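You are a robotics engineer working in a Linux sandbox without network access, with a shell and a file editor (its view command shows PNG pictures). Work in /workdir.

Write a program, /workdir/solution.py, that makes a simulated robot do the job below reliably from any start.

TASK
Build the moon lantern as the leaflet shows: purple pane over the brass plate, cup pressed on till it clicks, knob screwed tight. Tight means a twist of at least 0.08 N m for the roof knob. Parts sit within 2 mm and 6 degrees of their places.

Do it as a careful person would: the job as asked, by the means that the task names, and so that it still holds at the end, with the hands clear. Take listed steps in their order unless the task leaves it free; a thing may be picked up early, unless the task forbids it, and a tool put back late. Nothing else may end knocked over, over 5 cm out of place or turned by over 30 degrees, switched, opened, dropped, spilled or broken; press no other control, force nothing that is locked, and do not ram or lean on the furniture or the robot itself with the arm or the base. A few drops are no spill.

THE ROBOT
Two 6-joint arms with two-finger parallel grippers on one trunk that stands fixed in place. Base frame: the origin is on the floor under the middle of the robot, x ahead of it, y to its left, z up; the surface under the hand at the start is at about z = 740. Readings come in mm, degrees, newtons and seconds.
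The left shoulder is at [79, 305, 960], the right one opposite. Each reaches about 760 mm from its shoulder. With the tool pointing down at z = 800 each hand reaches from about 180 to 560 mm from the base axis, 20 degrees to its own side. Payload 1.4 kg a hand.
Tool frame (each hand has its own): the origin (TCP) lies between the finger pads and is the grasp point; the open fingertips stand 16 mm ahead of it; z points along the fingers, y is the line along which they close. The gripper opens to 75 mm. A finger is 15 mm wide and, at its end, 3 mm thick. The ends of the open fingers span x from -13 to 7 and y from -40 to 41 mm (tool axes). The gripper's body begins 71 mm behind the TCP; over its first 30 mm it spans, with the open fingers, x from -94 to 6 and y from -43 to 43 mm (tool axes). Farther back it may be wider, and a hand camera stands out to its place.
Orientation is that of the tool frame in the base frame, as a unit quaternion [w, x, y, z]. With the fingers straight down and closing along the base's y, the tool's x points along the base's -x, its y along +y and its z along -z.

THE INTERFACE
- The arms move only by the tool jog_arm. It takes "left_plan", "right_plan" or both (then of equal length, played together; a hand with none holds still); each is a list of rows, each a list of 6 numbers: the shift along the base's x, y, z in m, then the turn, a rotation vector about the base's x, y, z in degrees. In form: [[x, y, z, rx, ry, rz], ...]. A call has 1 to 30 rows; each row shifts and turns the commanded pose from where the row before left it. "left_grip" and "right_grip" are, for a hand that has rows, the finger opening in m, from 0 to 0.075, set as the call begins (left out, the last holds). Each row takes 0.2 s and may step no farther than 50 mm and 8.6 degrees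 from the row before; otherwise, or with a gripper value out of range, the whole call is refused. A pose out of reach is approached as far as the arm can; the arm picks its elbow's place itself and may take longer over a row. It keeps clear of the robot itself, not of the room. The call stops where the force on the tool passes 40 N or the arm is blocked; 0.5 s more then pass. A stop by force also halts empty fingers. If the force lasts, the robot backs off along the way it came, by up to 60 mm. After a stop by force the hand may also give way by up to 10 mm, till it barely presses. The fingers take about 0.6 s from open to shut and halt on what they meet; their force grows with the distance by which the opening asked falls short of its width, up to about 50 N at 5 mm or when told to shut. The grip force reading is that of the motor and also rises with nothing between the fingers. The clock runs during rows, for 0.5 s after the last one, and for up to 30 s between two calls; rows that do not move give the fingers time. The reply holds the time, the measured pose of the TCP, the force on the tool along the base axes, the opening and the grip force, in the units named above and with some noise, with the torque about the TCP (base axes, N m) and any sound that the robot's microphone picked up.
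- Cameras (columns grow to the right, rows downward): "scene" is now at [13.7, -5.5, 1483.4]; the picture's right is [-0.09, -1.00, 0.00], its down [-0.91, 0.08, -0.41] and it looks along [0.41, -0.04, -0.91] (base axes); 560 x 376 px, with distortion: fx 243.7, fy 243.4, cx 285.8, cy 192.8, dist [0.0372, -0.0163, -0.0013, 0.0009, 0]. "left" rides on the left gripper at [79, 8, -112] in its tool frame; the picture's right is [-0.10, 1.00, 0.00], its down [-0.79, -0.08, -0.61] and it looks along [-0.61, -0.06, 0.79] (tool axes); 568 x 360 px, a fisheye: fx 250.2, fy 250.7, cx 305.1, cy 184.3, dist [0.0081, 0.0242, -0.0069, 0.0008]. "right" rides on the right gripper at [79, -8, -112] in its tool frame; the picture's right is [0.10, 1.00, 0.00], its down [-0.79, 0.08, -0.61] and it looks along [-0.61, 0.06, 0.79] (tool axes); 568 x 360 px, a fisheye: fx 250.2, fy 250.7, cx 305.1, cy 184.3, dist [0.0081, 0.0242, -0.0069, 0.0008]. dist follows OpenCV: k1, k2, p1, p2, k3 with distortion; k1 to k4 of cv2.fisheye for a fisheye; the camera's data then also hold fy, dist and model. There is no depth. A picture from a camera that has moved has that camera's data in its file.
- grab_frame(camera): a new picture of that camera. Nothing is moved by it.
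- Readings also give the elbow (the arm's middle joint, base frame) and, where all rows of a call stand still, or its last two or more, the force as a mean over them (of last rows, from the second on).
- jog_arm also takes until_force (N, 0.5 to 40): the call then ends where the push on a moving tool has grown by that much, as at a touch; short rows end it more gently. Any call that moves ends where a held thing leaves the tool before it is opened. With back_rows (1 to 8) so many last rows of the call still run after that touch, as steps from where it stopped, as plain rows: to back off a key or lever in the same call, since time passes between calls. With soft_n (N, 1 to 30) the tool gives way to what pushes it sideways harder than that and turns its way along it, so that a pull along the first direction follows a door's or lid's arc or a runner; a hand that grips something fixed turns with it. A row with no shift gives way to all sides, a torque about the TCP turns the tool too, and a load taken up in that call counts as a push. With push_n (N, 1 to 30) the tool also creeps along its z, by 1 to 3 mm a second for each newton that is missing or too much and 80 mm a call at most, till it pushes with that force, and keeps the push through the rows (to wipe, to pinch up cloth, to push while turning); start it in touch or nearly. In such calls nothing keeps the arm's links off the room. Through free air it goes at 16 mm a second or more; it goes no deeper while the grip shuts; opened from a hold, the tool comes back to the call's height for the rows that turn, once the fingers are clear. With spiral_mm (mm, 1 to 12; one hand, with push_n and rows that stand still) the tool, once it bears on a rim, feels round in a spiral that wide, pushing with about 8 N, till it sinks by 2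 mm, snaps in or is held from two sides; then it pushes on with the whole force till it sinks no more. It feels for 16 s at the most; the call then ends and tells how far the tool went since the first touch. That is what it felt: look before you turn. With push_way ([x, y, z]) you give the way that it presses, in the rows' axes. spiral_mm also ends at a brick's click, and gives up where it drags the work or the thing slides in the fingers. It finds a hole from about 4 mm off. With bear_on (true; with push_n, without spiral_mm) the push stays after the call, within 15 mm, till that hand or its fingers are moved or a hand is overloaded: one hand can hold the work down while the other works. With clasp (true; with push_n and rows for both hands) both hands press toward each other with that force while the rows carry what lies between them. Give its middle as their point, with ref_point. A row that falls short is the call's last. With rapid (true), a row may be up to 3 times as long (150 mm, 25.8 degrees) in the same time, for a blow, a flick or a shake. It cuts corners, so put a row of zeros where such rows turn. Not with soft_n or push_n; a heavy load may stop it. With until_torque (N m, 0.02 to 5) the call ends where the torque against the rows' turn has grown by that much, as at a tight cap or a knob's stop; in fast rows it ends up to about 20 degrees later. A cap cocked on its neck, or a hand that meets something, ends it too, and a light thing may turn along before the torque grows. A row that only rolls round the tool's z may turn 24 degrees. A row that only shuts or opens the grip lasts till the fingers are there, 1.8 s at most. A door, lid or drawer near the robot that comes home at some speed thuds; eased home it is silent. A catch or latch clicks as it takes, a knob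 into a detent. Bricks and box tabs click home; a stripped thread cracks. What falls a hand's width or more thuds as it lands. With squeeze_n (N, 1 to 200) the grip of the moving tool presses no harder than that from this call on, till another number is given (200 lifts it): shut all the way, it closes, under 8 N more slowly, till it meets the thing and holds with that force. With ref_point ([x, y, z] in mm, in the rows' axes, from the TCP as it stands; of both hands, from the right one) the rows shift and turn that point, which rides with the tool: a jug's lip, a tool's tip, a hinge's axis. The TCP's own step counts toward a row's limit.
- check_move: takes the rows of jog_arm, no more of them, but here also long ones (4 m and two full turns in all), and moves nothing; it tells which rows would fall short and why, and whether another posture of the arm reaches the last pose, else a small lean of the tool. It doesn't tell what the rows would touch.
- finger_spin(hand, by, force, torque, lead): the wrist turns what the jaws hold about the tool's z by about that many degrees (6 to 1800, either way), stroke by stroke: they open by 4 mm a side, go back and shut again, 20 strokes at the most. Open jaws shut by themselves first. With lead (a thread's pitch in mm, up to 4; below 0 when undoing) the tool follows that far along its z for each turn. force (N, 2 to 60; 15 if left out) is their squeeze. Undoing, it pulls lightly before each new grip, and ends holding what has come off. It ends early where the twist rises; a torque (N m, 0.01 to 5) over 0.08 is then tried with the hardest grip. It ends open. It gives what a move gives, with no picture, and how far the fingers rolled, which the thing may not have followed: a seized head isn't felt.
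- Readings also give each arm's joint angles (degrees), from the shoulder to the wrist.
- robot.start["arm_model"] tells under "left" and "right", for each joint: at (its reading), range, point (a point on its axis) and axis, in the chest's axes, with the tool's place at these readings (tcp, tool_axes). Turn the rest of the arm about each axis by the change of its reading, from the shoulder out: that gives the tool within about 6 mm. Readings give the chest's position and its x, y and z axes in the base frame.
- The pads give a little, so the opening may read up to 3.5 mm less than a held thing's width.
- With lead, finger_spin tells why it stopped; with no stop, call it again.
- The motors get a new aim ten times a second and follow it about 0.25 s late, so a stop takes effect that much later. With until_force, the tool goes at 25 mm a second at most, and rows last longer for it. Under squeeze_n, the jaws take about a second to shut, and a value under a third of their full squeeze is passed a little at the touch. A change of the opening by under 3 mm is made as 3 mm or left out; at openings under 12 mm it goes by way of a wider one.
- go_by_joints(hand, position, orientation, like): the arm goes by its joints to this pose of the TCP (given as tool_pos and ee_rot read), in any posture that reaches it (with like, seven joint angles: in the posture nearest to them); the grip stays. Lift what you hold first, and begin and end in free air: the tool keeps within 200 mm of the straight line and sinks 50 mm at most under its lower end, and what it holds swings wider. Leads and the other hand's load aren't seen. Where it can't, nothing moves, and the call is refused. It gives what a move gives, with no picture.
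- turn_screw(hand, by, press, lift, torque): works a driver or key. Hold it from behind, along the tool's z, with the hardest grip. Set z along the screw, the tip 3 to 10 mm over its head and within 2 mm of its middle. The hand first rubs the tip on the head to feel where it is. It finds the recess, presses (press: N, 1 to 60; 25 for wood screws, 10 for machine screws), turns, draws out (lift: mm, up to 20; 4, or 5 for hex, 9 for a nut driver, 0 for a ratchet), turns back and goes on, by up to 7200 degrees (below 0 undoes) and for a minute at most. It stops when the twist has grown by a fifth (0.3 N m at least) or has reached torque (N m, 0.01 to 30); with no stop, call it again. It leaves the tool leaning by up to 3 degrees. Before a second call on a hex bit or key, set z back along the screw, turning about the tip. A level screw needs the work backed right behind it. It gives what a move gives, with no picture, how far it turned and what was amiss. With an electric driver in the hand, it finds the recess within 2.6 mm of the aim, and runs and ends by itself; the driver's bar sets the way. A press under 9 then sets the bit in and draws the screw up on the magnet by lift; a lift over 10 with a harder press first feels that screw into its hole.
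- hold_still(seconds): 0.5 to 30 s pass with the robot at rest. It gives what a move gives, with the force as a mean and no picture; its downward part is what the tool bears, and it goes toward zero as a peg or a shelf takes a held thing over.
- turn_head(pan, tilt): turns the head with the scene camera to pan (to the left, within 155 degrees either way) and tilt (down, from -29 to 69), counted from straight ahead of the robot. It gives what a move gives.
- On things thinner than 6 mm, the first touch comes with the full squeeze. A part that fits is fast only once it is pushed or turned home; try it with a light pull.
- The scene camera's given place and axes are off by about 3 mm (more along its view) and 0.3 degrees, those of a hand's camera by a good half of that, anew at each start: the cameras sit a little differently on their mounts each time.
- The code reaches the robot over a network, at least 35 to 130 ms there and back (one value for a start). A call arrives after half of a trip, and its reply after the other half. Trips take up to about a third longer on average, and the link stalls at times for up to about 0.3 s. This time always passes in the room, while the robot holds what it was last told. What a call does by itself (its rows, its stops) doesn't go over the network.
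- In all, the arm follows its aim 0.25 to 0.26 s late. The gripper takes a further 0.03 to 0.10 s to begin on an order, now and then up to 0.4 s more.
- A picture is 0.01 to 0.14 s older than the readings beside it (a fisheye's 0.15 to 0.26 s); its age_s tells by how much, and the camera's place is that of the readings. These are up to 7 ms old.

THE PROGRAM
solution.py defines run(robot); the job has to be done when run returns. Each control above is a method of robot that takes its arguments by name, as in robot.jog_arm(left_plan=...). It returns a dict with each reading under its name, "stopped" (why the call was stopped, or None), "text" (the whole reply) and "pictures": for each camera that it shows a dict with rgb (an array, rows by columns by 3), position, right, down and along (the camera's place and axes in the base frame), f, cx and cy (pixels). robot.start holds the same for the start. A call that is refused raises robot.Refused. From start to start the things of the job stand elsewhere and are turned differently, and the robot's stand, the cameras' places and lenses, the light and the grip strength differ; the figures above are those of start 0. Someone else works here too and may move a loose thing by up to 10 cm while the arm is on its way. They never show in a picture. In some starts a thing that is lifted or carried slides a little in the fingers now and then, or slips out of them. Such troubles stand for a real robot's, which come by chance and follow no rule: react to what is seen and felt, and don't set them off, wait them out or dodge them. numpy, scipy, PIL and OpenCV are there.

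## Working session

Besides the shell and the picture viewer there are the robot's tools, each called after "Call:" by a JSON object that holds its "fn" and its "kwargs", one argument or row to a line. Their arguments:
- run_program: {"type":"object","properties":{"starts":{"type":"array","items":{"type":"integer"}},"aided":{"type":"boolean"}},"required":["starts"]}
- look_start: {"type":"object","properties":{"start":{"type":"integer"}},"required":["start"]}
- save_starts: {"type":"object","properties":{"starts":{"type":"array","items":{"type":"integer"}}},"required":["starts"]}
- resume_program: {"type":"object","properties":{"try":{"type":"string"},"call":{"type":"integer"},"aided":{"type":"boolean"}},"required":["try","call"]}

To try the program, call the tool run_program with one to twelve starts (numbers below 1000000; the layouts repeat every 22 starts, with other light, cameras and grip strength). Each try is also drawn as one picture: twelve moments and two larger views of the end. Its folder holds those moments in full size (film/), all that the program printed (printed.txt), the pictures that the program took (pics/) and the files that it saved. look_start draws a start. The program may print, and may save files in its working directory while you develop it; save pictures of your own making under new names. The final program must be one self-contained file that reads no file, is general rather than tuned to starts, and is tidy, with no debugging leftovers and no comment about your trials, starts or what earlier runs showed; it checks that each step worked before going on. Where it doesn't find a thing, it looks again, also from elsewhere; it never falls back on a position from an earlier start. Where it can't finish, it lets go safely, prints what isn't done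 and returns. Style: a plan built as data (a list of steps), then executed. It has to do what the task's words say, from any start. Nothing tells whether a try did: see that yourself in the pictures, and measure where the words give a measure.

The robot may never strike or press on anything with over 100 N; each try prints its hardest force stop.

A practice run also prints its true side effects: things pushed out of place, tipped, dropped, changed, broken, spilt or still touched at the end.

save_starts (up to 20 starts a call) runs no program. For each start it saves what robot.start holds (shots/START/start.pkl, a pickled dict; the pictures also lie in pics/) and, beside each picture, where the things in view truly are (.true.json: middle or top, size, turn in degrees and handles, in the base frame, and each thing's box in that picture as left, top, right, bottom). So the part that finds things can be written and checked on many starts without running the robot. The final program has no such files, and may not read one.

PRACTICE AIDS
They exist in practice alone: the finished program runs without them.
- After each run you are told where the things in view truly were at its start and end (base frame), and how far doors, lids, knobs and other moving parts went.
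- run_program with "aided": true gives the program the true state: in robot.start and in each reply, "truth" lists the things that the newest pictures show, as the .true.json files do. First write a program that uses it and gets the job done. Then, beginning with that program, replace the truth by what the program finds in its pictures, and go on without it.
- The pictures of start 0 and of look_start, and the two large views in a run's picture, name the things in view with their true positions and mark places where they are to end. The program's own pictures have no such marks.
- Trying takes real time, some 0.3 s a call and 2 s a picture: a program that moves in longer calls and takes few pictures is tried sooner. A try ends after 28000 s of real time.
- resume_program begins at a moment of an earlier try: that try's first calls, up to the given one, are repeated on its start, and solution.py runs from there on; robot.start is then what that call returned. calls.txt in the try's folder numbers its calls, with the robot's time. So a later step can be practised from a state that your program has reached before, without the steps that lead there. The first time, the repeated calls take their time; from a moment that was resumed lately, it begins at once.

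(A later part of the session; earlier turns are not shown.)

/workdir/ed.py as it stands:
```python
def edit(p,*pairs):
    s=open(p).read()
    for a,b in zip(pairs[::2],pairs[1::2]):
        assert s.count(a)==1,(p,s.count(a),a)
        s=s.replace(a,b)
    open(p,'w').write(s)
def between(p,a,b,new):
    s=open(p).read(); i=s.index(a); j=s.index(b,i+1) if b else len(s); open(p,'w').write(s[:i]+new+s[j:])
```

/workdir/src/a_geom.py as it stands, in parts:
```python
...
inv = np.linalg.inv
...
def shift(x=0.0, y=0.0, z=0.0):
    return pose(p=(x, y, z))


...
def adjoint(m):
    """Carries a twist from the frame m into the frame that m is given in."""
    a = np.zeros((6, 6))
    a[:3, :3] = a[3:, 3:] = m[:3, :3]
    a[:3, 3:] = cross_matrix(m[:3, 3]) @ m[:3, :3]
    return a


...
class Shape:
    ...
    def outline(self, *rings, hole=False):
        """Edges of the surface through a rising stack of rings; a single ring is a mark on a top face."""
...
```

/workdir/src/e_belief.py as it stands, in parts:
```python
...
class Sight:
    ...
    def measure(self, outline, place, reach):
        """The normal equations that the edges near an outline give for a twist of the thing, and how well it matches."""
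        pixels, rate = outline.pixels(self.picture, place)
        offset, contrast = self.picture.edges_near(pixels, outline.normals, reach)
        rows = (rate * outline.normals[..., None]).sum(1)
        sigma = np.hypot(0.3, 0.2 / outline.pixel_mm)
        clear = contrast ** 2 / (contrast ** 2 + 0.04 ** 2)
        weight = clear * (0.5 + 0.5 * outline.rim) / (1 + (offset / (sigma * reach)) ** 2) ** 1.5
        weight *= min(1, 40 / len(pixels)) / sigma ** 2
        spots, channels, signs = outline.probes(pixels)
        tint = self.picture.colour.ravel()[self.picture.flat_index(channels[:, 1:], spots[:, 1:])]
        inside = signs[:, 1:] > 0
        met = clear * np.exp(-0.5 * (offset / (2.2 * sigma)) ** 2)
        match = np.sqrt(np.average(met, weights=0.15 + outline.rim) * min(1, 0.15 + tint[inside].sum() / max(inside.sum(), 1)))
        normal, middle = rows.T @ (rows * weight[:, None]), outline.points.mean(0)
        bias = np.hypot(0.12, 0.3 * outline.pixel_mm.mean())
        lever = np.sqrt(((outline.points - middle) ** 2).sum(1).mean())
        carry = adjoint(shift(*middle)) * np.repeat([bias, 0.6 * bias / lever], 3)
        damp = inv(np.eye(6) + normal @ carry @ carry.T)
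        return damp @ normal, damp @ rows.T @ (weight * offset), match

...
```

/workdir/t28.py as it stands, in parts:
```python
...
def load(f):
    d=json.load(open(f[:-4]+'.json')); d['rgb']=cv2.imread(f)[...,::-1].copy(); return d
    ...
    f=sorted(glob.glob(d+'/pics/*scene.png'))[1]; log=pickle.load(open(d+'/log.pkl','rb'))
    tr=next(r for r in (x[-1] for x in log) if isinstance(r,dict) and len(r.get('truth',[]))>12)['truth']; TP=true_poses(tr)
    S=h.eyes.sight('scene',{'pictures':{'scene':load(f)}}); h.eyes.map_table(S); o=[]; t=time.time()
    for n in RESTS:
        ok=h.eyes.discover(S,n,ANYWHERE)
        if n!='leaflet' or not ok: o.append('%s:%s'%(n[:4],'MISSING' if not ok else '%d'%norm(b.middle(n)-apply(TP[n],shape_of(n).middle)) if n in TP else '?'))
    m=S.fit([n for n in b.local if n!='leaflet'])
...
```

```bash
cd /workdir && echo >> src/e_belief.py && python - <<'E'
import pickle
l=pickle.load(open('runs/007_start22/log.pkl','rb')); print(type(l),len(l)); x=l[0]; print(type(x)); print([type(y) for y in x] if not isinstance(x,dict) else x.keys())
for x in l[:6]:
    r=x[-1]; print(x[:2] if not isinstance(x,dict) else '', len(r.get('truth',[])) if isinstance(r,dict) else r)
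E
```

```text
<class 'list'> 21
<class 'tuple'>
[<class 'str'>, <class 'dict'>, <class 'NoneType'>]
('start', {'stopped': None, 'text': 'time_s: 0.0\nleft_tool_pos: [307.5, 376.1, 960.2]\nleft_ee_rot: [-0.01, -0.006, 1.0, -0.001]\nleft_contact_force: [0.1, -0.2, -0.8]\nleft_ft_torque: [0.0, 0.0, 0.02]\nleft_width: 75.0\nleft_gripper_force: 0.1\nleft_joint angles: [-14.6, 7.7, 0.0, 101.1, 72.5, 90.2, -13.9]\nleft_elbow: [113.0, 313.8, 1222.0]\nright_tool_pos: [271.1, -287.4, 983.5]\nright_ee_rot: [0.003, -0.003, 1.0, 0.004]\nright_contact_force: [-0.2, -0.7, -1.0]\nright_ft_torque: [-0.01, -0.07, -0.02]\nright_width: 75.0\nright_gripper_force: 0.0\nright_joint angles: [2.5, -3.9, 0.0, 107.6, 76.0, 89.5, 2.3]\nright_elbow: [61.8, -299.9, 1223.0]\nchest position: [-0.1, 0.0, 959.9]\nchest axes: [[1.0, 0.0, 0.0], [0.0, 1.0, 0.0], [0.0, 0.0, 1.0]]\nhead pan, tilt: [-4.9, 64.7]', 'time_s': 0.0, 'left_tool_pos': [307.5, 376.1, 960.2], 'left_ee_rot': [-0.01, -0.006, 1.0, -0.001], 'left_contact_force': [0.1, -0.2, -0.8], 'left_ft_torque': [0.0, 0.0, 0.02], 'left_width': 75.0, 'left_gripper_force': 0.1, 'left_joint angles': [-14.6, 7.7, 0.0, 101.1, 72.5, 90.2, -13.9], 'left_elbow': [113.0, 313.8, 1222.0], 'right_tool_pos': [271.1, -287.4, 983.5], 'right_ee_rot': [0.003, -0.003, 1.0, 0.004], 'right_contact_force': [-0.2, -0.7, -1.0], 'right_ft_torque': [-0.01, -0.07, -0.02], 'right_width': 75.0, 'right_gripper_force': 0.0, 'right_joint angles': [2.5, -3.9, 0.0, 107.6, 76.0, 89.5, 2.3], 'right_elbow': [61.8, -299.9, 1223.0], 'chest position': [-0.1, 0.0, 959.9], 'chest axes': [[1.0, 0.0, 0.0], [0.0, 1.0, 0.0], [0.0, 0.0, 1.0]], 'head pan, tilt': [-4.9, 64.7], 'truth': [{'name': 'lantern base', 'centre': [391.0, -50.0, 754.0], 'size': [132.0, 132.0, 28.0], 'yaw': 65.0, 'tilt': 0, 'foot_top_z':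 [740.0, 768.0]}, {'name': 'battery candle', 'centre': [309.0, 343.0, 771.0], 'size': [37.0, 37.0, 62.0], 'yaw': -12.0, 'tilt': 0, 'foot_top_z': [740.0, 802.0]}, {'name': 'grooved post', 'centre': [444.0, 329.0, 809.0], 'size': [20.0, 20.0, 122.0], 'yaw': -91.0, 'tilt': 0, 'foot_top_z': [748.0, 870.0]}, {'name': 'grooved post', 'centre': [444.0, 269.0, 809.0], 'size': [20.0, 20.0, 122.0], 'yaw': -1.0, 'tilt': 0, 'foot_top_z': [748.0, 870.0]}, {'name': 'grooved post', 'centre': [443.0, 209.0, 809.0], 'size': [20.0, 20.0, 122.0], 'yaw': -91.0, 'tilt': 0, 'foot_top_z': [748.0, 870.0]}, {'name': 'grooved post', 'centre': [442.0, 149.0, 809.0], 'size': [20.0, 20.0, 122.0], 'yaw': -1.0, 'tilt': 0, 'foot_top_z': [748.0, 870.0]}, {'name': 'lantern pane', 'centre': [384.0, -394.0, 797.0], 'size': [79.0, 4.0, 98.0], 'yaw': -105.0, 'tilt': 2, 'foot_top_z': [748.0, 846.0]}, {'name': 'lantern pane', 'centre': [276.0, -365.0, 797.0], 'size': [79.0, 4.0, 98.0], 'yaw': -105.0, 'tilt': 3, 'foot_top_z': [748.0, 846.0]}, {'name': 'lantern pane', 'centre': [438.0, -409.0, 797.0], 'size': [79.0, 4.0, 98.0], 'yaw': -105.0, 'tilt': 2, 'foot_top_z': [748.0, 846.0]}, {'name': 'lantern pane', 'centre': [330.0, -380.0, 797.0], 'size': [79.0, 4.0, 98.0], 'yaw': -105.0, 'tilt': 2, 'foot_top_z': [748.0, 846.0]}, {'name': 'lantern crown', 'centre': [277.0, 168.0, 746.0], 'size': [120.0, 120.0, 12.0], 'yaw': -95.0, 'tilt': 0, 'foot_top_z': [740.0, 752.0]}, {'name': 'lantern roof', 'centre': [402.0, -220.0, 773.0], 'size': [112.0, 112.0, 67.0], 'yaw': -86.0, 'tilt': 0, 'foot_top_z': [740.0, 807.0]}, {'name': 'candle cup', 'centre': [250.0, -261.0, 750.0], 'size': [44.0, 44.0, 20.0], 'yaw': 2.0, 'tilt': 0, 'foot_top_z': [740.0, 760.0]}, {'name': 'roof knob', 'centre': [428.0, 72.0, 754.0], 'size': [28.0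, 28.0, 35.0], 'yaw': 83.0, 'tilt': 90, 'foot_top_z': [740.0, 768.0]}, {'name': 'pane holder', 'centre': [359.0, -388.0, 752.0], 'size': [104.0, 216.0, 24.0], 'yaw': -105.0, 'tilt': 0, 'foot_top_z': [740.0, 764.0]}, {'name': 'post holder', 'centre': [443.0, 239.0, 750.0], 'size': [250.0, 56.0, 20.0], 'yaw': -91.0, 'tilt': 0, 'foot_top_z': [740.0, 760.0]}], 'pictures': {'scene': {'position': array([  14.9,   -5.2, 1484.4]), 'right': array([-0.0854, -0.9963,  0.    ]), 'down': array([-0.9007,  0.0772, -0.4276]), 'along': array([ 0.426 , -0.0365, -0.904 ]), 'f': 230.8, 'cx': 285.8, 'cy': 192.8, 'fy': 230.5, 'dist': array([ 0.0372, -0.0163, -0.0013,  0.0009,  0.    ]), 'model': 'radial', 'age_s': 0.04, 'rgb': array([[[ 55,  75,  70],
        [ 54,  73,  68],
        [ 52,  71,  66],
        ...,
        [197, 195, 212],
        [195, 193, 209],
        [195, 194, 210]],

       [[ 54,  75,  69],
        [ 53,  73,  68],
        [ 53,  72,  68],
        ...,
        [195, 194, 211],
        [195, 194, 210],
        [196, 195, 211]],

       [[ 53,  73,  68],
        [ 53,  72,  68],
        [ 53,  71,  68],
        ...,
        [194, 194, 210],
        [194, 194, 209],
        [195, 194, 211]],

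       ...,

       [[138, 106,  74],
        [137, 105,  73],
        [138, 107,  76],
        ...,
        [175, 145, 110],
        [172, 142, 108],
        [167, 138, 104]],

       [[137, 106,  74],
        [136, 105,  73],
        [140, 109,  77],
        ...,
        [176, 145, 110],
        [173, 144, 109],
        [170, 140, 106]],

       [[139, 108,  76],
        [137, 106,  74],
        [142, 111,  80],
        ...,
        [178, 148, 112],
        [174, 145, 109],
        [171, 141, 106]]], shape=(376, 560, 3), dtype=uint8)}, 'right': {'position': array([ 191. , -297.3, 1095.4]), 'right': array([-0.102 ,  0.9947,  0.0098]), 'down': array([0.7833, 0.0742, 0.6171]), 'along': array([ 0.6132,  0.0706, -0.7868]), 'f': 250.2, 'cx': 305.1, 'cy': 184.3, 'fy': 250.7, 'dist': array([ 0.0081,  0.0242, -0.0069,  0.0008]), 'model': 'fisheye', 'age_s': 0.228, 'rgb': array([[[0, 0, 0],
        [0, 0, 0],
        [0, 0, 0],
        ...,
        [0, 0, 0],
        [0, 0, 0],
        [2, 1, 0]],

       [[0, 0, 0],
        [1, 1, 0],
        [1, 1, 0],
        ...,
        [0, 0, 0],
        [0, 0, 0],
        [0, 0, 0]],

       [[1, 1, 1],
        [1, 2, 0],
        [1, 3, 1],
        ...,
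        [1, 0, 0],
        [2, 2, 1],
        [0, 0, 0]],

       ...,

       [[1, 0, 0],
        [0, 0, 0],
        [0, 1, 0],
        ...,
        [1, 0, 0],
        [0, 0, 0],
        [0, 1, 0]],

       [[1, 0, 0],
        [0, 0, 0],
        [0, 0, 0],
        ...,
        [0, 0, 0],
        [1, 1, 1],
        [1, 1, 1]],

       [[1, 0, 1],
        [0, 1, 0],
        [0, 0, 0],
        ...,
        [0, 1, 0],
        [0, 0, 0],
        [0, 0, 0]]], shape=(360, 568, 3), dtype=uint8)}, 'left': {'position': array([ 230.1,  383.4, 1073.9]), 'right': array([ 0.0854,  0.9963, -0.0027]), 'down': array([ 0.8009, -0.0671,  0.5951]), 'along': array([ 0.5928, -0.0531, -0.8036]), 'f': 250.2, 'cx': 305.1, 'cy': 184.3, 'fy': 250.7, 'dist': array([ 0.0081,  0.0242, -0.0069,  0.0008]), 'model': 'fisheye', 'age_s': 0.211, 'rgb': array([[[0, 0, 0],
        [0, 0, 0],
        [0, 0, 0],
        ...,
        [0, 0, 0],
        [0, 0, 0],
        [0, 0, 0]],

       [[0, 0, 0],
        [1, 1, 0],
        [0, 0, 0],
        ...,
        [0, 0, 0],
        [0, 0, 0],
        [0, 0, 0]],

       [[5, 2, 2],
        [4, 1, 1],
        [2, 0, 0],
        ...,
        [0, 0, 0],
        [0, 0, 0],
        [0, 0, 0]],

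       ...,

       [[0, 0, 0],
        [0, 0, 0],
        [0, 0, 1],
        ...,
        [0, 1, 3],
        [0, 0, 0],
        [0, 0, 1]],

       [[0, 0, 0],
        [0, 1, 2],
        [0, 1, 2],
        ...,
        [0, 0, 0],
        [0, 0, 0],
        [0, 0, 0]],

       [[0, 0, 0],
        [0, 0, 0],
        [0, 2, 0],
        ...,
        [0, 4, 3],
        [0, 0, 0],
        [0, 0, 0]]], shape=(360, 568, 3), dtype=uint8)}}, 'arm_model': {'left': {'at': [-14.63, 7.68, 0.0, 101.09, 72.45, 90.22, -13.93], 'range': [[-148.0, 173.0], [-88.0, 118.0], [0.0, 0.0], [2.0, 175.0], [-88.0, 88.0], [2.0, 178.0], [-118.0, 118.0]], 'point': [[60.0, 300.0, -40.9], [79.4, 305.0, 0.0], [79.4, 305.0, 0.0], [113.5, 313.9, 261.6], [356.6, 377.4, 239.6], [393.3, 387.0, 164.8], [354.3, 377.0, 130.3]], 'axis': [[0.0, 0.0, -1.0], [-0.2525, 0.9676, 0.0], [0.0, 0.0, 0.0], [-0.2525, 0.9676, 0.0], [-0.2525, 0.9676, 0.0], [0.9674, 0.2525, -0.0214], [0.0217, 0.0017, 0.9998]], 'slides': [False, False, False, False, False, False, False], 'tcp': [307.5, 376.2, 0.3], 'tool_axes': [[-0.9997, -0.012, 0.0217], [-0.0121, 0.9999, -0.0014], [-0.0217, -0.0017, -0.9998]]}, 'right': {'at': [2.52, -3.94, 0.0, 107.58, 76.03, 89.47, 2.26], 'range': [[-148.0, 173.0], [-88.0, 118.0], [0.0, 0.0], [2.0, 175.0], [-88.0, 88.0], [2.0, 178.0], [-118.0, 118.0]], 'point': [[60.0, -300.0, -40.9], [80.0, -299.1, 0.0], [80.0, -299.1, 0.0], [61.8, -299.9, 263.4], [313.8, -288.8, 263.9], [353.7, -287.1, 190.1], [314.5, -288.5, 154.6]], 'axis': [[0.0, 0.0, 1.0], [-0.044, 0.999, 0.0], [0.0, 0.0, 0.0], [-0.044, 0.999, 0.0], [-0.044, 0.999, 0.0], [-0.999, -0.044, -0.0058], [0.0054, 0.0094, -0.9999]], 'slides': [False, False, False, False, False, False, False], 'tcp': [271.2, -287.4, 23.4], 'tool_axes': [[-1.0, -0.0046, -0.0055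], [-0.0046, 0.9999, 0.0094], [0.0054, 0.0094, -0.9999]]}}}) None
('go left', {'stopped': None, 'text': "time_s: 3.0\nleft_tool_pos: [130.0, 558.2, 996.7]\nleft_ee_rot: [0.003, -0.566, 0.825, 0.007]\nleft_contact_force: [-2.9, -7.5, -4.8]\nleft_ft_torque: [0.08, -0.05, -0.05]\nleft_width: 75.0\nleft_gripper_force: 0.1\nleft_joint angles: [-73.7, 7.9, 0.0, 92.1, 79.2, 90.4, -4.8]\nleft_elbow: [76.1, 354.2, 1221.1]\nright_tool_pos: [271.2, -287.5, 983.5]\nright_ee_rot: [0.003, -0.002, 1.0, 0.005]\nright_contact_force: [0.1, 0.7, 0.3]\nright_ft_torque: [0.01, 0.01, 0.0]\nright_width: 75.0\nright_gripper_force: 0.0\nright_joint angles: [2.5, -3.9, 0.0, 107.6, 76.0, 89.5, 2.3]\nright_elbow: [61.8, -299.9, 1223.0]\nleft joints allow a turn about the tool's z of: [120.0, -130.0]\nchest position: [-0.1, 0.0, 959.9]\nchest axes: [[1.0, 0.0, 0.0], [0.0, 1.0, 0.0], [0.0, 0.0, 1.0]]\nhead pan, tilt: [-4.9, 64.7]", 'time_s': 3.0, 'left_tool_pos': [130.0, 558.2, 996.7], 'left_ee_rot': [0.003, -0.566, 0.825, 0.007], 'left_contact_force': [-2.9, -7.5, -4.8], 'left_ft_torque': [0.08, -0.05, -0.05], 'left_width': 75.0, 'left_gripper_force': 0.1, 'left_joint angles': [-73.7, 7.9, 0.0, 92.1, 79.2, 90.4, -4.8], 'left_elbow': [76.1, 354.2, 1221.1], 'right_tool_pos': [271.2, -287.5, 983.5], 'right_ee_rot': [0.003, -0.002, 1.0, 0.005], 'right_contact_force': [0.1, 0.7, 0.3], 'right_ft_torque': [0.01, 0.01, 0.0], 'right_width': 75.0, 'right_gripper_force': 0.0, 'right_joint angles': [2.5, -3.9, 0.0, 107.6, 76.0, 89.5, 2.3], 'right_elbow': [61.8, -299.9, 1223.0], "left joints allow a turn about the tool's z of": [120.0, -130.0], 'chest position': [-0.1, 0.0, 959.9], 'chest axes': [[1.0, 0.0, 0.0], [0.0, 1.0, 0.0], [0.0, 0.0, 1.0]], 'head pan, tilt': [-4.9, 64.7], 'truth': [{'name': 'lantern base',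 'centre': [391.0, -50.0, 754.0], 'size': [132.0, 132.0, 28.0], 'yaw': 65.0, 'tilt': 0, 'foot_top_z': [740.0, 768.0]}, {'name': 'battery candle', 'centre': [309.0, 343.0, 771.0], 'size': [37.0, 37.0, 62.0], 'yaw': -12.0, 'tilt': 0, 'foot_top_z': [740.0, 802.0]}, {'name': 'grooved post', 'centre': [444.0, 329.0, 809.0], 'size': [20.0, 20.0, 122.0], 'yaw': -91.0, 'tilt': 0, 'foot_top_z': [748.0, 870.0]}, {'name': 'grooved post', 'centre': [444.0, 269.0, 809.0], 'size': [20.0, 20.0, 122.0], 'yaw': -1.0, 'tilt': 0, 'foot_top_z': [748.0, 870.0]}, {'name': 'grooved post', 'centre': [443.0, 209.0, 809.0], 'size': [20.0, 20.0, 122.0], 'yaw': -91.0, 'tilt': 0, 'foot_top_z': [748.0, 870.0]}, {'name': 'grooved post', 'centre': [442.0, 149.0, 809.0], 'size': [20.0, 20.0, 122.0], 'yaw': -1.0, 'tilt': 0, 'foot_top_z': [748.0, 870.0]}, {'name': 'lantern pane', 'centre': [384.0, -394.0, 797.0], 'size': [79.0, 4.0, 98.0], 'yaw': -105.0, 'tilt': 2, 'foot_top_z': [748.0, 846.0]}, {'name': 'lantern pane', 'centre': [276.0, -365.0, 797.0], 'size': [79.0, 4.0, 98.0], 'yaw': -105.0, 'tilt': 3, 'foot_top_z': [748.0, 846.0]}, {'name': 'lantern pane', 'centre': [438.0, -409.0, 797.0], 'size': [79.0, 4.0, 98.0], 'yaw': -105.0, 'tilt': 2, 'foot_top_z': [748.0, 846.0]}, {'name': 'lantern pane', 'centre': [330.0, -380.0, 797.0], 'size': [79.0, 4.0, 98.0], 'yaw': -105.0, 'tilt': 2, 'foot_top_z': [748.0, 846.0]}, {'name': 'lantern crown', 'centre': [277.0, 168.0, 746.0], 'size': [120.0, 120.0, 12.0], 'yaw': -95.0, 'tilt': 0, 'foot_top_z': [740.0, 752.0]}, {'name': 'lantern roof', 'centre': [402.0, -220.0, 773.0], 'size': [112.0, 112.0, 67.0], 'yaw': -86.0, 'tilt': 0, 'foot_top_z': [740.0, 807.0]}, {'name': 'candle cup', 'centre': [250.0, -261.0, 750.0], 'size': [44.0, 44.0, 20.0], 'yaw': 2.0, 'tilt': 0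, 'foot_top_z': [740.0, 760.0]}, {'name': 'roof knob', 'centre': [428.0, 72.0, 754.0], 'size': [28.0, 28.0, 35.0], 'yaw': 83.0, 'tilt': 90, 'foot_top_z': [740.0, 768.0]}, {'name': 'pane holder', 'centre': [359.0, -388.0, 752.0], 'size': [104.0, 216.0, 24.0], 'yaw': -105.0, 'tilt': 0, 'foot_top_z': [740.0, 764.0]}], 'pictures': {}}) 0
('go right', {'stopped': None, 'text': "time_s: 6.0\nleft_tool_pos: [129.7, 557.7, 997.1]\nleft_ee_rot: [0.002, -0.568, 0.823, 0.007]\nleft_contact_force: [-2.0, -6.7, -4.5]\nleft_ft_torque: [0.12, -0.02, -0.02]\nleft_width: 75.0\nleft_gripper_force: 0.1\nleft_joint angles: [-73.8, 8.0, 0.0, 92.1, 79.4, 90.4, -4.6]\nleft_elbow: [76.1, 354.2, 1221.1]\nright_tool_pos: [132.4, -559.1, 999.3]\nright_ee_rot: [0.005, 0.576, 0.817, -0.003]\nright_contact_force: [-2.2, 6.3, -4.3]\nright_ft_torque: [-0.02, -0.09, -0.11]\nright_width: 75.0\nright_gripper_force: 0.0\nright_joint angles: [-73.9, 8.4, 0.0, 91.1, 79.9, 89.9, -3.4]\nright_elbow: [76.0, -356.0, 1221.2]\nright joints allow a turn about the tool's z of: [130.0, -120.0]\nchest position: [-0.1, 0.0, 959.9]\nchest axes: [[1.0, 0.0, 0.0], [0.0, 1.0, 0.0], [0.0, 0.0, 1.0]]\nhead pan, tilt: [-4.9, 64.7]", 'time_s': 6.0, 'left_tool_pos': [129.7, 557.7, 997.1], 'left_ee_rot': [0.002, -0.568, 0.823, 0.007], 'left_contact_force': [-2.0, -6.7, -4.5], 'left_ft_torque': [0.12, -0.02, -0.02], 'left_width': 75.0, 'left_gripper_force': 0.1, 'left_joint angles': [-73.8, 8.0, 0.0, 92.1, 79.4, 90.4, -4.6], 'left_elbow': [76.1, 354.2, 1221.1], 'right_tool_pos': [132.4, -559.1, 999.3], 'right_ee_rot': [0.005, 0.576, 0.817, -0.003], 'right_contact_force': [-2.2, 6.3, -4.3], 'right_ft_torque': [-0.02, -0.09, -0.11], 'right_width': 75.0, 'right_gripper_force': 0.0, 'right_joint angles': [-73.9, 8.4, 0.0, 91.1, 79.9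, 89.9, -3.4], 'right_elbow': [76.0, -356.0, 1221.2], "right joints allow a turn about the tool's z of": [130.0, -120.0], 'chest position': [-0.1, 0.0, 959.9], 'chest axes': [[1.0, 0.0, 0.0], [0.0, 1.0, 0.0], [0.0, 0.0, 1.0]], 'head pan, tilt': [-4.9, 64.7], 'truth': [{'name': 'lantern base', 'centre': [391.0, -50.0, 754.0], 'size': [132.0, 132.0, 28.0], 'yaw': 65.0, 'tilt': 0, 'foot_top_z': [740.0, 768.0]}, {'name': 'battery candle', 'centre': [309.0, 343.0, 771.0], 'size': [37.0, 37.0, 62.0], 'yaw': -12.0, 'tilt': 0, 'foot_top_z': [740.0, 802.0]}, {'name': 'grooved post', 'centre': [444.0, 329.0, 809.0], 'size': [20.0, 20.0, 122.0], 'yaw': -91.0, 'tilt': 0, 'foot_top_z': [748.0, 870.0]}, {'name': 'grooved post', 'centre': [444.0, 269.0, 809.0], 'size': [20.0, 20.0, 122.0], 'yaw': -1.0, 'tilt': 0, 'foot_top_z': [748.0, 870.0]}, {'name': 'grooved post', 'centre': [443.0, 209.0, 809.0], 'size': [20.0, 20.0, 122.0], 'yaw': -91.0, 'tilt': 0, 'foot_top_z': [748.0, 870.0]}, {'name': 'grooved post', 'centre': [442.0, 149.0, 809.0], 'size': [20.0, 20.0, 122.0], 'yaw': -1.0, 'tilt': 0, 'foot_top_z': [748.0, 870.0]}, {'name': 'lantern pane', 'centre': [384.0, -394.0, 797.0], 'size': [79.0, 4.0, 98.0], 'yaw': -105.0, 'tilt': 2, 'foot_top_z': [748.0, 846.0]}, {'name': 'lantern pane', 'centre': [276.0, -365.0, 797.0], 'size': [79.0, 4.0, 98.0], 'yaw': -105.0, 'tilt': 3, 'foot_top_z': [748.0, 846.0]}, {'name': 'lantern pane', 'centre': [438.0, -409.0, 797.0], 'size': [79.0, 4.0, 98.0], 'yaw': -105.0, 'tilt': 2, 'foot_top_z': [748.0, 846.0]}, {'name': 'lantern pane', 'centre': [330.0, -380.0, 797.0], 'size': [79.0, 4.0, 98.0], 'yaw': -105.0, 'tilt': 2, 'foot_top_z': [748.0, 846.0]}, {'name': 'lantern crown', 'centre': [277.0, 168.0, 746.0], 'size': [120.0, 120.0, 12.0], 'yaw': -95.0,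 'tilt': 0, 'foot_top_z': [740.0, 752.0]}, {'name': 'lantern roof', 'centre': [402.0, -220.0, 773.0], 'size': [112.0, 112.0, 67.0], 'yaw': -86.0, 'tilt': 0, 'foot_top_z': [740.0, 807.0]}, {'name': 'candle cup', 'centre': [250.0, -261.0, 750.0], 'size': [44.0, 44.0, 20.0], 'yaw': 2.0, 'tilt': 0, 'foot_top_z': [740.0, 760.0]}, {'name': 'roof knob', 'centre': [428.0, 72.0, 754.0], 'size': [28.0, 28.0, 35.0], 'yaw': 83.0, 'tilt': 90, 'foot_top_z': [740.0, 768.0]}, {'name': 'pane holder', 'centre': [359.0, -388.0, 752.0], 'size': [104.0, 216.0, 24.0], 'yaw': -105.0, 'tilt': 0, 'foot_top_z': [740.0, 764.0]}], 'pictures': {}}) 0
('head', {'stopped': None, 'text': 'time_s: 7.2\nleft_tool_pos: [129.7, 557.8, 997.1]\nleft_ee_rot: [0.002, -0.568, 0.823, 0.007]\nleft_contact_force: [-1.1, -5.9, -4.3]\nleft_ft_torque: [0.08, 0.02, -0.07]\nleft_width: 75.0\nleft_gripper_force: 0.1\nleft_joint angles: [-73.8, 8.0, 0.0, 92.0, 79.4, 90.4, -4.6]\nleft_elbow: [76.1, 354.2, 1221.1]\nright_tool_pos: [130.7, -558.3, 999.7]\nright_ee_rot: [0.003, 0.576, 0.817, -0.001]\nright_contact_force: [-0.9, 6.3, -4.1]\nright_ft_torque: [-0.13, 0.0, -0.03]\nright_width: 75.0\nright_gripper_force: 0.1\nright_joint angles: [-74.1, 8.4, 0.0, 91.0, 80.2, 89.9, -3.7]\nright_elbow: [76.0, -356.0, 1221.2]\nchest position: [-0.1, 0.0, 959.9]\nchest axes: [[1.0, 0.0, 0.0], [0.0, 1.0, 0.0], [0.0, 0.0, 1.0]]\nhead pan, tilt: [-0.1, 62.0]', 'time_s': 7.2, 'left_tool_pos': [129.7, 557.8, 997.1], 'left_ee_rot': [0.002, -0.568, 0.823, 0.007], 'left_contact_force': [-1.1, -5.9, -4.3], 'left_ft_torque': [0.08, 0.02, -0.07], 'left_width': 75.0, 'left_gripper_force': 0.1, 'left_joint angles': [-73.8, 8.0, 0.0, 92.0, 79.4, 90.4, -4.6], 'left_elbow': [76.1, 354.2, 1221.1], 'right_tool_pos': [130.7, -558.3, 999.7], 'right_ee_rot':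 [0.003, 0.576, 0.817, -0.001], 'right_contact_force': [-0.9, 6.3, -4.1], 'right_ft_torque': [-0.13, 0.0, -0.03], 'right_width': 75.0, 'right_gripper_force': 0.1, 'right_joint angles': [-74.1, 8.4, 0.0, 91.0, 80.2, 89.9, -3.7], 'right_elbow': [76.0, -356.0, 1221.2], 'chest position': [-0.1, 0.0, 959.9], 'chest axes': [[1.0, 0.0, 0.0], [0.0, 1.0, 0.0], [0.0, 0.0, 1.0]], 'head pan, tilt': [-0.1, 62.0], 'truth': [{'name': 'lantern base', 'centre': [391.0, -50.0, 754.0], 'size': [132.0, 132.0, 28.0], 'yaw': 65.0, 'tilt': 0, 'foot_top_z': [740.0, 768.0]}, {'name': 'battery candle', 'centre': [309.0, 343.0, 771.0], 'size': [37.0, 37.0, 62.0], 'yaw': -12.0, 'tilt': 0, 'foot_top_z': [740.0, 802.0]}, {'name': 'grooved post', 'centre': [444.0, 329.0, 809.0], 'size': [20.0, 20.0, 122.0], 'yaw': -91.0, 'tilt': 0, 'foot_top_z': [748.0, 870.0]}, {'name': 'grooved post', 'centre': [444.0, 269.0, 809.0], 'size': [20.0, 20.0, 122.0], 'yaw': -1.0, 'tilt': 0, 'foot_top_z': [748.0, 870.0]}, {'name': 'grooved post', 'centre': [443.0, 209.0, 809.0], 'size': [20.0, 20.0, 122.0], 'yaw': -91.0, 'tilt': 0, 'foot_top_z': [748.0, 870.0]}, {'name': 'grooved post', 'centre': [442.0, 149.0, 809.0], 'size': [20.0, 20.0, 122.0], 'yaw': -1.0, 'tilt': 0, 'foot_top_z': [748.0, 870.0]}, {'name': 'lantern pane', 'centre': [384.0, -394.0, 797.0], 'size': [79.0, 4.0, 98.0], 'yaw': -105.0, 'tilt': 2, 'foot_top_z': [748.0, 846.0]}, {'name': 'lantern pane', 'centre': [276.0, -365.0, 797.0], 'size': [79.0, 4.0, 98.0], 'yaw': -105.0, 'tilt': 3, 'foot_top_z': [748.0, 846.0]}, {'name': 'lantern pane', 'centre': [438.0, -409.0, 797.0], 'size': [79.0, 4.0, 98.0], 'yaw': -105.0, 'tilt': 2, 'foot_top_z': [748.0, 846.0]}, {'name': 'lantern pane', 'centre': [330.0, -380.0, 797.0], 'size': [79.0, 4.0, 98.0], 'yaw': -105.0,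 'tilt': 2, 'foot_top_z': [748.0, 846.0]}, {'name': 'lantern crown', 'centre': [277.0, 168.0, 746.0], 'size': [120.0, 120.0, 12.0], 'yaw': -95.0, 'tilt': 0, 'foot_top_z': [740.0, 752.0]}, {'name': 'lantern roof', 'centre': [402.0, -220.0, 773.0], 'size': [112.0, 112.0, 67.0], 'yaw': -86.0, 'tilt': 0, 'foot_top_z': [740.0, 807.0]}, {'name': 'candle cup', 'centre': [250.0, -261.0, 750.0], 'size': [44.0, 44.0, 20.0], 'yaw': 2.0, 'tilt': 0, 'foot_top_z': [740.0, 760.0]}, {'name': 'roof knob', 'centre': [428.0, 72.0, 754.0], 'size': [28.0, 28.0, 35.0], 'yaw': 83.0, 'tilt': 90, 'foot_top_z': [740.0, 768.0]}, {'name': 'pane holder', 'centre': [359.0, -388.0, 752.0], 'size': [104.0, 216.0, 24.0], 'yaw': -105.0, 'tilt': 0, 'foot_top_z': [740.0, 764.0]}], 'pictures': {}}) 0
('grab scene', {'stopped': None, 'text': 'taken', 'taken': '', 'truth': [{'name': 'lantern base', 'centre': [391.0, -50.0, 754.0], 'size': [132.0, 132.0, 28.0], 'yaw': 65.0, 'tilt': 0, 'foot_top_z': [740.0, 768.0]}, {'name': 'battery candle', 'centre': [309.0, 343.0, 771.0], 'size': [37.0, 37.0, 62.0], 'yaw': -12.0, 'tilt': 0, 'foot_top_z': [740.0, 802.0]}, {'name': 'grooved post', 'centre': [444.0, 329.0, 809.0], 'size': [20.0, 20.0, 122.0], 'yaw': -91.0, 'tilt': 0, 'foot_top_z': [748.0, 870.0]}, {'name': 'grooved post', 'centre': [444.0, 269.0, 809.0], 'size': [20.0, 20.0, 122.0], 'yaw': -1.0, 'tilt': 0, 'foot_top_z': [748.0, 870.0]}, {'name': 'grooved post', 'centre': [443.0, 209.0, 809.0], 'size': [20.0, 20.0, 122.0], 'yaw': -91.0, 'tilt': 0, 'foot_top_z': [748.0, 870.0]}, {'name': 'grooved post', 'centre': [442.0, 149.0, 809.0], 'size': [20.0, 20.0, 122.0], 'yaw': -1.0, 'tilt': 0, 'foot_top_z': [748.0, 870.0]}, {'name': 'lantern pane', 'centre': [384.0, -394.0, 797.0], 'size': [79.0, 4.0, 98.0], 'yaw': -105.0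, 'tilt': 2, 'foot_top_z': [748.0, 846.0]}, {'name': 'lantern pane', 'centre': [276.0, -365.0, 797.0], 'size': [79.0, 4.0, 98.0], 'yaw': -105.0, 'tilt': 3, 'foot_top_z': [748.0, 846.0]}, {'name': 'lantern pane', 'centre': [438.0, -409.0, 797.0], 'size': [79.0, 4.0, 98.0], 'yaw': -105.0, 'tilt': 2, 'foot_top_z': [748.0, 846.0]}, {'name': 'lantern pane', 'centre': [330.0, -380.0, 797.0], 'size': [79.0, 4.0, 98.0], 'yaw': -105.0, 'tilt': 2, 'foot_top_z': [748.0, 846.0]}, {'name': 'lantern crown', 'centre': [277.0, 168.0, 746.0], 'size': [120.0, 120.0, 12.0], 'yaw': -95.0, 'tilt': 0, 'foot_top_z': [740.0, 752.0]}, {'name': 'lantern roof', 'centre': [402.0, -220.0, 773.0], 'size': [112.0, 112.0, 67.0], 'yaw': -86.0, 'tilt': 0, 'foot_top_z': [740.0, 807.0]}, {'name': 'candle cup', 'centre': [250.0, -261.0, 750.0], 'size': [44.0, 44.0, 20.0], 'yaw': 2.0, 'tilt': 0, 'foot_top_z': [740.0, 760.0]}, {'name': 'roof knob', 'centre': [428.0, 72.0, 754.0], 'size': [28.0, 28.0, 35.0], 'yaw': 83.0, 'tilt': 90, 'foot_top_z': [740.0, 768.0]}, {'name': 'pane holder', 'centre': [359.0, -388.0, 752.0], 'size': [104.0, 216.0, 24.0], 'yaw': -105.0, 'tilt': 0, 'foot_top_z': [740.0, 764.0]}], 'pictures': {'scene': {'position': array([ 1.8300e+01, -1.0000e-01,  1.4873e+03]), 'right': array([-0.0014, -1.    ,  0.    ]), 'down': array([-0.883 ,  0.0012, -0.4695]), 'along': array([ 4.695e-01, -6.000e-04, -8.830e-01]), 'f': 230.8, 'cx': 285.8, 'cy': 192.8, 'fy': 230.5, 'dist': array([ 0.0372, -0.0163, -0.0013,  0.0009,  0.    ]), 'model': 'radial', 'age_s': 0.019, 'rgb': array([[[ 63,  85,  81],
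        [ 62,  84,  81],
        [ 62,  84,  80],
        ...,
        [194, 190, 204],
        [194, 190, 203],
        [194, 189, 204]],

       [[ 63,  86,  82],
        [ 63,  85,  81],
        [ 63,  85,  81],
        ...,
        [195, 191, 205],
        [194, 190, 204],
        [194, 190, 204]],

       [[ 62,  85,  80],
        [ 62,  84,  80],
        [ 64,  85,  81],
        ...,
        [194, 190, 205],
        [194, 191, 205],
        [194, 191, 204]],

       ...,

       [[128,  98,  68],
        [123,  93,  64],
        [126,  95,  66],
        ...,
        [174, 146, 112],
        [173, 145, 111],
        [176, 147, 112]],

       [[126,  96,  66],
        [122,  92,  63],
        [125,  94,  65],
        ...,
        [173, 145, 112],
        [175, 146, 112],
        [176, 146, 112]],

       [[123,  94,  65],
        [121,  91,  62],
        [125,  95,  66],
        ...,
        [174, 146, 113],
        [175, 147, 113],
        [175, 145, 113]]], shape=(376, 560, 3), dtype=uint8)}}}) 0
('go left', {'stopped': None, 'text': "time_s: 10.7\nleft_tool_pos: [377.6, 332.9, 987.2]\nleft_ee_rot: [0.093, 0.001, 0.996, 0.005]\nleft_contact_force: [-0.8, 0.5, 2.0]\nleft_mean force: [-0.12, -0.06, 2.56]\nleft_ft_torque: [0.07, 0.11, -0.02]\nleft_width: 75.0\nleft_gripper_force: 0.0\nleft_joint angles: [-5.4, 10.0, 0.0, 91.1, 68.2, 89.6, -5.5]\nleft_elbow: [125.9, 306.0, 1219.9]\nright_tool_pos: [130.8, -558.5, 999.9]\nright_ee_rot: [0.003, 0.576, 0.817, -0.001]\nright_contact_force: [-1.6, 6.0, -3.7]\nright_mean force: [-1.64, 6.47, -3.74]\nright_ft_torque: [-0.08, -0.02, -0.05]\nright_width: 75.0\nright_gripper_force: 0.1\nright_joint angles: [-74.1, 8.4, 0.0, 91.0, 80.2, 89.9, -3.7]\nright_elbow: [76.0, -356.0, 1221.2]\nleft joints allow a turn about the tool's z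 of: [110.0, -130.0]\nchest position: [-0.1, 0.0, 959.9]\nchest axes: [[1.0, 0.0, 0.0], [0.0, 1.0, 0.0], [0.0, 0.0, 1.0]]\nhead pan, tilt: [-0.1, 62.0]", 'time_s': 10.7, 'left_tool_pos': [377.6, 332.9, 987.2], 'left_ee_rot': [0.093, 0.001, 0.996, 0.005], 'left_contact_force': [-0.8, 0.5, 2.0], 'left_mean force': [-0.12, -0.06, 2.56], 'left_ft_torque': [0.07, 0.11, -0.02], 'left_width': 75.0, 'left_gripper_force': 0.0, 'left_joint angles': [-5.4, 10.0, 0.0, 91.1, 68.2, 89.6, -5.5], 'left_elbow': [125.9, 306.0, 1219.9], 'right_tool_pos': [130.8, -558.5, 999.9], 'right_ee_rot': [0.003, 0.576, 0.817, -0.001], 'right_contact_force': [-1.6, 6.0, -3.7], 'right_mean force': [-1.64, 6.47, -3.74], 'right_ft_torque': [-0.08, -0.02, -0.05], 'right_width': 75.0, 'right_gripper_force': 0.1, 'right_joint angles': [-74.1, 8.4, 0.0, 91.0, 80.2, 89.9, -3.7], 'right_elbow': [76.0, -356.0, 1221.2], "left joints allow a turn about the tool's z of": [110.0, -130.0], 'chest position': [-0.1, 0.0, 959.9], 'chest axes': [[1.0, 0.0, 0.0], [0.0, 1.0, 0.0], [0.0, 0.0, 1.0]], 'head pan, tilt': [-0.1, 62.0], 'truth': [{'name': 'lantern base', 'centre': [391.0, -50.0, 754.0], 'size': [132.0, 132.0, 28.0], 'yaw': 65.0, 'tilt': 0, 'foot_top_z': [740.0, 768.0]}, {'name': 'battery candle', 'centre': [309.0, 343.0, 771.0], 'size': [37.0, 37.0, 62.0], 'yaw': -12.0, 'tilt': 0, 'foot_top_z': [740.0, 802.0]}, {'name': 'grooved post', 'centre': [444.0, 329.0, 809.0], 'size': [20.0, 20.0, 122.0], 'yaw': -91.0, 'tilt': 0, 'foot_top_z': [748.0, 870.0]}, {'name': 'grooved post', 'centre': [444.0, 269.0, 809.0], 'size': [20.0, 20.0, 122.0], 'yaw': -1.0, 'tilt': 0, 'foot_top_z': [748.0, 870.0]}, {'name': 'grooved post', 'centre': [443.0, 209.0, 809.0], 'size': [20.0, 20.0, 122.0], 'yaw': -91.0, 'tilt': 0, 'foot_top_z':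 [748.0, 870.0]}, {'name': 'grooved post', 'centre': [442.0, 149.0, 809.0], 'size': [20.0, 20.0, 122.0], 'yaw': -1.0, 'tilt': 0, 'foot_top_z': [748.0, 870.0]}, {'name': 'lantern pane', 'centre': [384.0, -394.0, 797.0], 'size': [79.0, 4.0, 98.0], 'yaw': -105.0, 'tilt': 2, 'foot_top_z': [748.0, 846.0]}, {'name': 'lantern pane', 'centre': [276.0, -365.0, 797.0], 'size': [79.0, 4.0, 98.0], 'yaw': -105.0, 'tilt': 3, 'foot_top_z': [748.0, 846.0]}, {'name': 'lantern pane', 'centre': [438.0, -409.0, 797.0], 'size': [79.0, 4.0, 98.0], 'yaw': -105.0, 'tilt': 2, 'foot_top_z': [748.0, 846.0]}, {'name': 'lantern pane', 'centre': [330.0, -380.0, 797.0], 'size': [79.0, 4.0, 98.0], 'yaw': -105.0, 'tilt': 2, 'foot_top_z': [748.0, 846.0]}, {'name': 'lantern crown', 'centre': [277.0, 168.0, 746.0], 'size': [120.0, 120.0, 12.0], 'yaw': -95.0, 'tilt': 0, 'foot_top_z': [740.0, 752.0]}, {'name': 'lantern roof', 'centre': [402.0, -220.0, 773.0], 'size': [112.0, 112.0, 67.0], 'yaw': -86.0, 'tilt': 0, 'foot_top_z': [740.0, 807.0]}, {'name': 'candle cup', 'centre': [250.0, -261.0, 750.0], 'size': [44.0, 44.0, 20.0], 'yaw': 2.0, 'tilt': 0, 'foot_top_z': [740.0, 760.0]}, {'name': 'roof knob', 'centre': [428.0, 72.0, 754.0], 'size': [28.0, 28.0, 35.0], 'yaw': 83.0, 'tilt': 90, 'foot_top_z': [740.0, 768.0]}, {'name': 'post holder', 'centre': [443.0, 239.0, 750.0], 'size': [250.0, 56.0, 20.0], 'yaw': -91.0, 'tilt': 0, 'foot_top_z': [740.0, 760.0]}, {'name': 'pane holder', 'centre': [359.0, -388.0, 752.0], 'size': [104.0, 216.0, 24.0], 'yaw': -105.0, 'tilt': 0, 'foot_top_z': [740.0, 764.0]}], 'pictures': {}}) 0
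```

```bash
cd /workdir && python - <<'E'
from ed import *
edit('t28.py',"for r in (x[-1] for x in log)","for r in (x[1] if '007' in d else x[-1] for x in log)")
E
python t28.py 2>&1 | cut -c1-170 | tail -25
```

```text
007_start22 5.8s pane:3 post:8 roof:5 base:7 crow:7 cup:7 cand:7 knob:7 order oypt min pane rack 0.71
007_start23 5.5s pane:14 post:21 roof:19 base:21 crow:21 cup:19 cand:22 knob:24 order oypt min pane rack 0.67
007_start24 5.1s pane:6 post:6 roof:4 base:5 crow:3 cup:4 cand:5 knob:5 order oypt min candle 0.79
007_start25 6.7s pane:2 post:5 roof:4 base:5 crow:5 cup:6 cand:4 knob:14 order oypt min pane rack 0.7
007_start26 4.3s pane:7 post:11 roof:7 base:8 crow:11 cup:8 cand:13 knob:18 order oypt min yellow 0.81
007_start27 5.1s pane:9 post:25 roof:22 base:23 crow:24 cup:23 cand:26 knob:27 order oypt min pane rack 0.7
007_start28 3.7s pane:3 post:8 roof:7 base:7 crow:9 cup:8 cand:9 knob:9 order oypt min pane rack 0.55
007_start29 6.0s pane:10 post:16 roof:14 base:14 crow:19 cup:14 cand:17 knob:18 order oypt min post rack 0.72
007_start30 4.9s pane:6 post:18 roof:15 base:17 crow:19 cup:17 cand:20 knob:20 order oypt min pane rack 0.8
007_start31 5.2s pane:7 post:11 roof:10 base:10 crow:11 cup:10 cand:11 knob:9 order oypt min pane rack 0.79
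007_start32 5.4s pane:14 post:15 roof:16 base:15 crow:15 cup:15 cand:17 knob:16 order oypt min base 0.78
028_start1 4.8s pane:10 post:? roof:13 base:14 crow:14 cup:14 cand:15 knob:16 order oypt min pane rack 0.6
028_start2 4.6s pane:8 post:? roof:8 base:10 crow:9 cup:9 cand:12 knob:12 order oypt min post rack 0.76
028_start3 4.1s pane:6 post:? roof:10 base:12 crow:11 cup:11 cand:12 knob:21 order oypt min pane rack 0.7
028_start4 3.6s pane:1 post:? roof:5 base:7 crow:8 cup:7 cand:10 knob:10 order oypt min pane rack 0.76
029_start3 4.2s pane:6 post:? roof:7 base:9 crow:8 cup:8 cand:9 knob:18 order oypt min pane rack 0.76
029_start5 5.8s pane:8 post:? roof:17 base:17 crow:17 cup:18 cand:17 knob:17 order oypt min pane rack 0.7
029_start6 4.3s pane:8 post:? roof:17 base:18 crow:19 cup:19 cand:20 knob:20 order oypt min pane rack 0.72
029_start7 5.0s pane:12 post:? roof:14 base:13 crow:17 cup:16 cand:15 knob:15 order oypt min pane rack 0.76
```

```bash
cd /workdir && sed -e 's/^        if n!=.leaflet. or not ok.*/        o.append(n[:4]+str((b.x[b.block["scene"]]*[1,1,1,57,57,57]).round(1).tolist()).replace(" ",""))/' t28.py > t29.py && python t29.py 007_start23 007_start27 007_start24 2>&1 | cut -c1-370
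```

```text
dir/runs/007_start23 5.0s leaf[-1.3,0.3,0.2,0.2,-0.2,-0.1] pane[-5.3,2.1,-6.0,-0.1,-0.6,0.0] post[-6.1,3.5,-4.6,-0.1,-0.4,-0.2] roof[-6.2,3.9,-4.9,-0.1,-0.4,-0.2] base[-6.2,4.3,-5.1,-0.1,-0.4,-0.2] crow[-6.4,4.6,-4.7,-0.1,-0.4,-0.2] cup[-6.5,4.4,-4.8,-0.1,-0.4,-0.2] cand[-6.5,4.4,-5.1,-0.1,-0.4,-0.2] knob[-6.4,4.5,-5.2,-0.1,-0.4,-0.2] order oypt min pane rack 0.67
dir/runs/007_start27 5.3s leaf[1.5,1.7,-0.0,-0.1,0.1,0.1] pane[-1.2,5.4,-9.1,-0.7,-0.2,0.2] post[-0.8,7.7,-12.1,-0.9,-0.2,-0.1] roof[-0.7,8.1,-11.7,-0.8,-0.2,-0.1] base[-0.7,8.6,-11.8,-0.8,-0.2,-0.1] crow[-0.7,8.9,-11.3,-0.8,-0.2,-0.1] cup[-0.8,8.8,-11.3,-0.8,-0.2,-0.1] cand[-0.8,8.8,-11.2,-0.8,-0.2,-0.1] knob[-0.9,8.9,-11.2,-0.8,-0.2,-0.1] order oypt min pane rack 0.
dir/runs/007_start24 5.3s leaf[-1.3,0.9,1.7,0.2,-0.1,-0.1] pane[-2.9,1.2,-1.1,0.0,-0.0,-0.2] post[-2.6,0.5,-3.6,-0.2,-0.1,-0.2] roof[-2.4,0.4,-3.1,-0.1,-0.1,-0.2] base[-2.6,0.7,-3.1,-0.1,-0.1,-0.2] crow[-2.6,0.6,-2.8,-0.1,-0.1,-0.2] cup[-2.7,0.7,-2.8,-0.1,-0.1,-0.2] cand[-2.6,0.6,-3.0,-0.1,-0.1,-0.1] knob[-2.6,0.7,-3.0,-0.2,-0.1,-0.2] order oypt min candle 0.79
```

```bash
cd /workdir && python - <<'E'
from ed import *
edit('src/e_belief.py','''        carry = adjoint(shift(*middle)) * np.repeat([bias, 0.6 * bias / lever], 3)
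''','''        depth = (middle - inv(place)[:3, 3]) * 0.25 * outline.pixel_mm.mean() / lever  # blur alters a thing's apparent size
        carry = np.c_[adjoint(shift(*middle)) * np.repeat([bias, 0.6 * bias / lever], 3), np.r_[depth, 0, 0, 0]]
''')
E
python t28.py 2>&1 | cut -c1-170 | tail -25; ls runs/021_start0/pics | grep png | head -30 | tr '\n' ' '
```

```text
007_start22 5.8s pane:13 post:11 roof:10 base:11 crow:10 cup:10 cand:10 knob:5 order oypt min pane rack 0.82
007_start23 5.6s pane:16 post:20 roof:18 base:19 crow:19 cup:18 cand:20 knob:21 order oypt min pane rack 0.65
007_start24 7.0s pane:7 post:4 roof:4 base:4 crow:3 cup:5 cand:5 knob:5 order oypt min post rack 0.78
007_start25 4.6s pane:2 post:4 roof:2 base:4 crow:4 cup:5 cand:3 knob:13 order oypt min pane rack 0.71
007_start26 3.9s pane:5 post:6 roof:4 base:5 crow:6 cup:6 cand:8 knob:14 order oypt min yellow 0.81
007_start27 4.6s pane:6 post:14 roof:14 base:14 crow:14 cup:14 cand:15 knob:23 order oypt min pane rack 0.52
007_start28 3.8s pane:2 post:6 roof:4 base:4 crow:6 cup:6 cand:6 knob:6 order oypt min pane rack 0.69
007_start29 6.8s pane:10 post:15 roof:12 base:13 crow:19 cup:14 cand:17 knob:18 order oypt min post rack 0.72
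007_start30 5.2s pane:10 post:13 roof:11 base:12 crow:14 cup:14 cand:15 knob:15 order oypt min pane rack 0.77
007_start31 4.8s pane:7 post:12 roof:9 base:10 crow:11 cup:9 cand:12 knob:10 order oypt min pane rack 0.73
007_start32 6.6s pane:16 post:15 roof:16 base:15 crow:14 cup:15 cand:16 knob:16 order oypt min base 0.77
028_start1 6.8s pane:6 post:? roof:7 base:8 crow:7 cup:7 cand:7 knob:8 order oypt min pane rack 0.61
028_start2 6.7s pane:11 post:? roof:9 base:10 crow:9 cup:10 cand:12 knob:11 order oypt min post rack 0.76
028_start3 4.2s pane:7 post:? roof:7 base:7 crow:6 cup:7 cand:8 knob:16 order oypt min pane rack 0.76
028_start4 5.6s pane:2 post:? roof:3 base:6 crow:7 cup:6 cand:10 knob:10 order oypt min pane rack 0.83
029_start3 5.4s pane:11 post:? roof:10 base:11 crow:10 cup:10 cand:12 knob:20 order oypt min pane rack 0.79
029_start5 6.5s pane:10 post:? roof:17 base:17 crow:16 cup:17 cand:15 knob:17 order oypt min pane rack 0.62
029_start6 5.9s pane:13 post:? roof:14 base:16 crow:17 cup:17 cand:17 knob:17 order oypt min pane rack 0.67
029_start7 5.5s pane:7 post:? roof:8 base:9 crow:11 cup:10 cand:10 knob:10 order oypt min pane rack 0.71
235_left.png 238_right.png 241_right.png 243_right.png 247_right.png 250_right.png 252_right.png 259_right.png 278_right.png 281_right.png 283_right.png 286_right.png 289_right.png 291_right.png 293_right.png 301_right.png 304_right.png 315_right.png 317_right.png 319_right.png 322_right.png 325_right.png 327_right.png 329_right.png 336_right.png 339_right.png 352_right.png 354_right.png 356_right.png 358_right.png 
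```

```bash
cd /workdir && sed -e 's/^    S=h.eyes.sight/    b.cov[b.block["scene"],b.block["scene"]]*=0; S=h.eyes.sight/' -e "s/'%d'%norm(b.middle(n)-apply(TP\[n\],shape_of(n).middle))/'%d,%d'%tuple((b.middle(n)-apply(TP[n],shape_of(n).middle))[:2])/" t28.py > t29.py && python t29.py 007_start22 007_start23 007_start27 007_start29 007_start30 007_start32 029_start5 029_start6 2>&1 | cut -c1-200; python - <<'E'
import cv2,numpy as np
ims=[cv2.resize(cv2.imread(f'/workdir/runs/021_start0/pics/{n}_right.png'),None,fx=1.4,fy=1.4,interpolation=cv2.INTER_CUBIC) for n in (238,315)]
cv2.imwrite('/workdir/v/a.png',np.hstack(ims))
E
```

```text
dir/runs/007_start22 6.8s pane:0,-2 post:0,0 roof:1,-2 base:0,-2 crow:0,-1 cup:0,-1 cand:0,-1 knob:0,-8 order oypt min pane rack 0.79
dir/runs/007_start23 6.9s pane:-2,6 post:-4,5 roof:-1,6 base:-2,6 crow:-3,5 cup:-2,5 cand:-4,5 knob:-4,6 order oypt min pane rack 0.81
dir/runs/007_start27 5.6s pane:2,0 post:2,7 roof:2,4 base:3,5 crow:1,5 cup:1,4 cand:0,4 knob:-7,10 order oypt min pane rack 0.63
dir/runs/007_start29 6.1s pane:0,-1 post:0,2 roof:2,0 base:1,0 crow:-1,2 cup:2,0 cand:0,1 knob:1,1 order oypt min pane rack 0.63
dir/runs/007_start30 6.2s pane:0,-1 post:0,-1 roof:1,0 base:0,0 crow:0,0 cup:-1,0 cand:-1,-3 knob:0,0 order oypt min pane rack 0.78
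dir/runs/007_start32 7.7s pane:-2,7 post:0,4 roof:0,5 base:0,5 crow:0,4 cup:0,5 cand:0,3 knob:0,4 order oypt min pane rack 0.76
dir/runs/029_start5 6.4s pane:-3,-1 post:? roof:-1,0 base:0,0 crow:0,-1 cup:-1,0 cand:0,0 knob:0,-1 order oypt min pane rack 0.56
dir/runs/029_start6 5.5s pane:-7,-2 post:? roof:-4,0 base:-5,-1 crow:-5,-2 cup:-7,0 cand:-4,-3 knob:-3,-1 order oypt min pane rack 0.68
```

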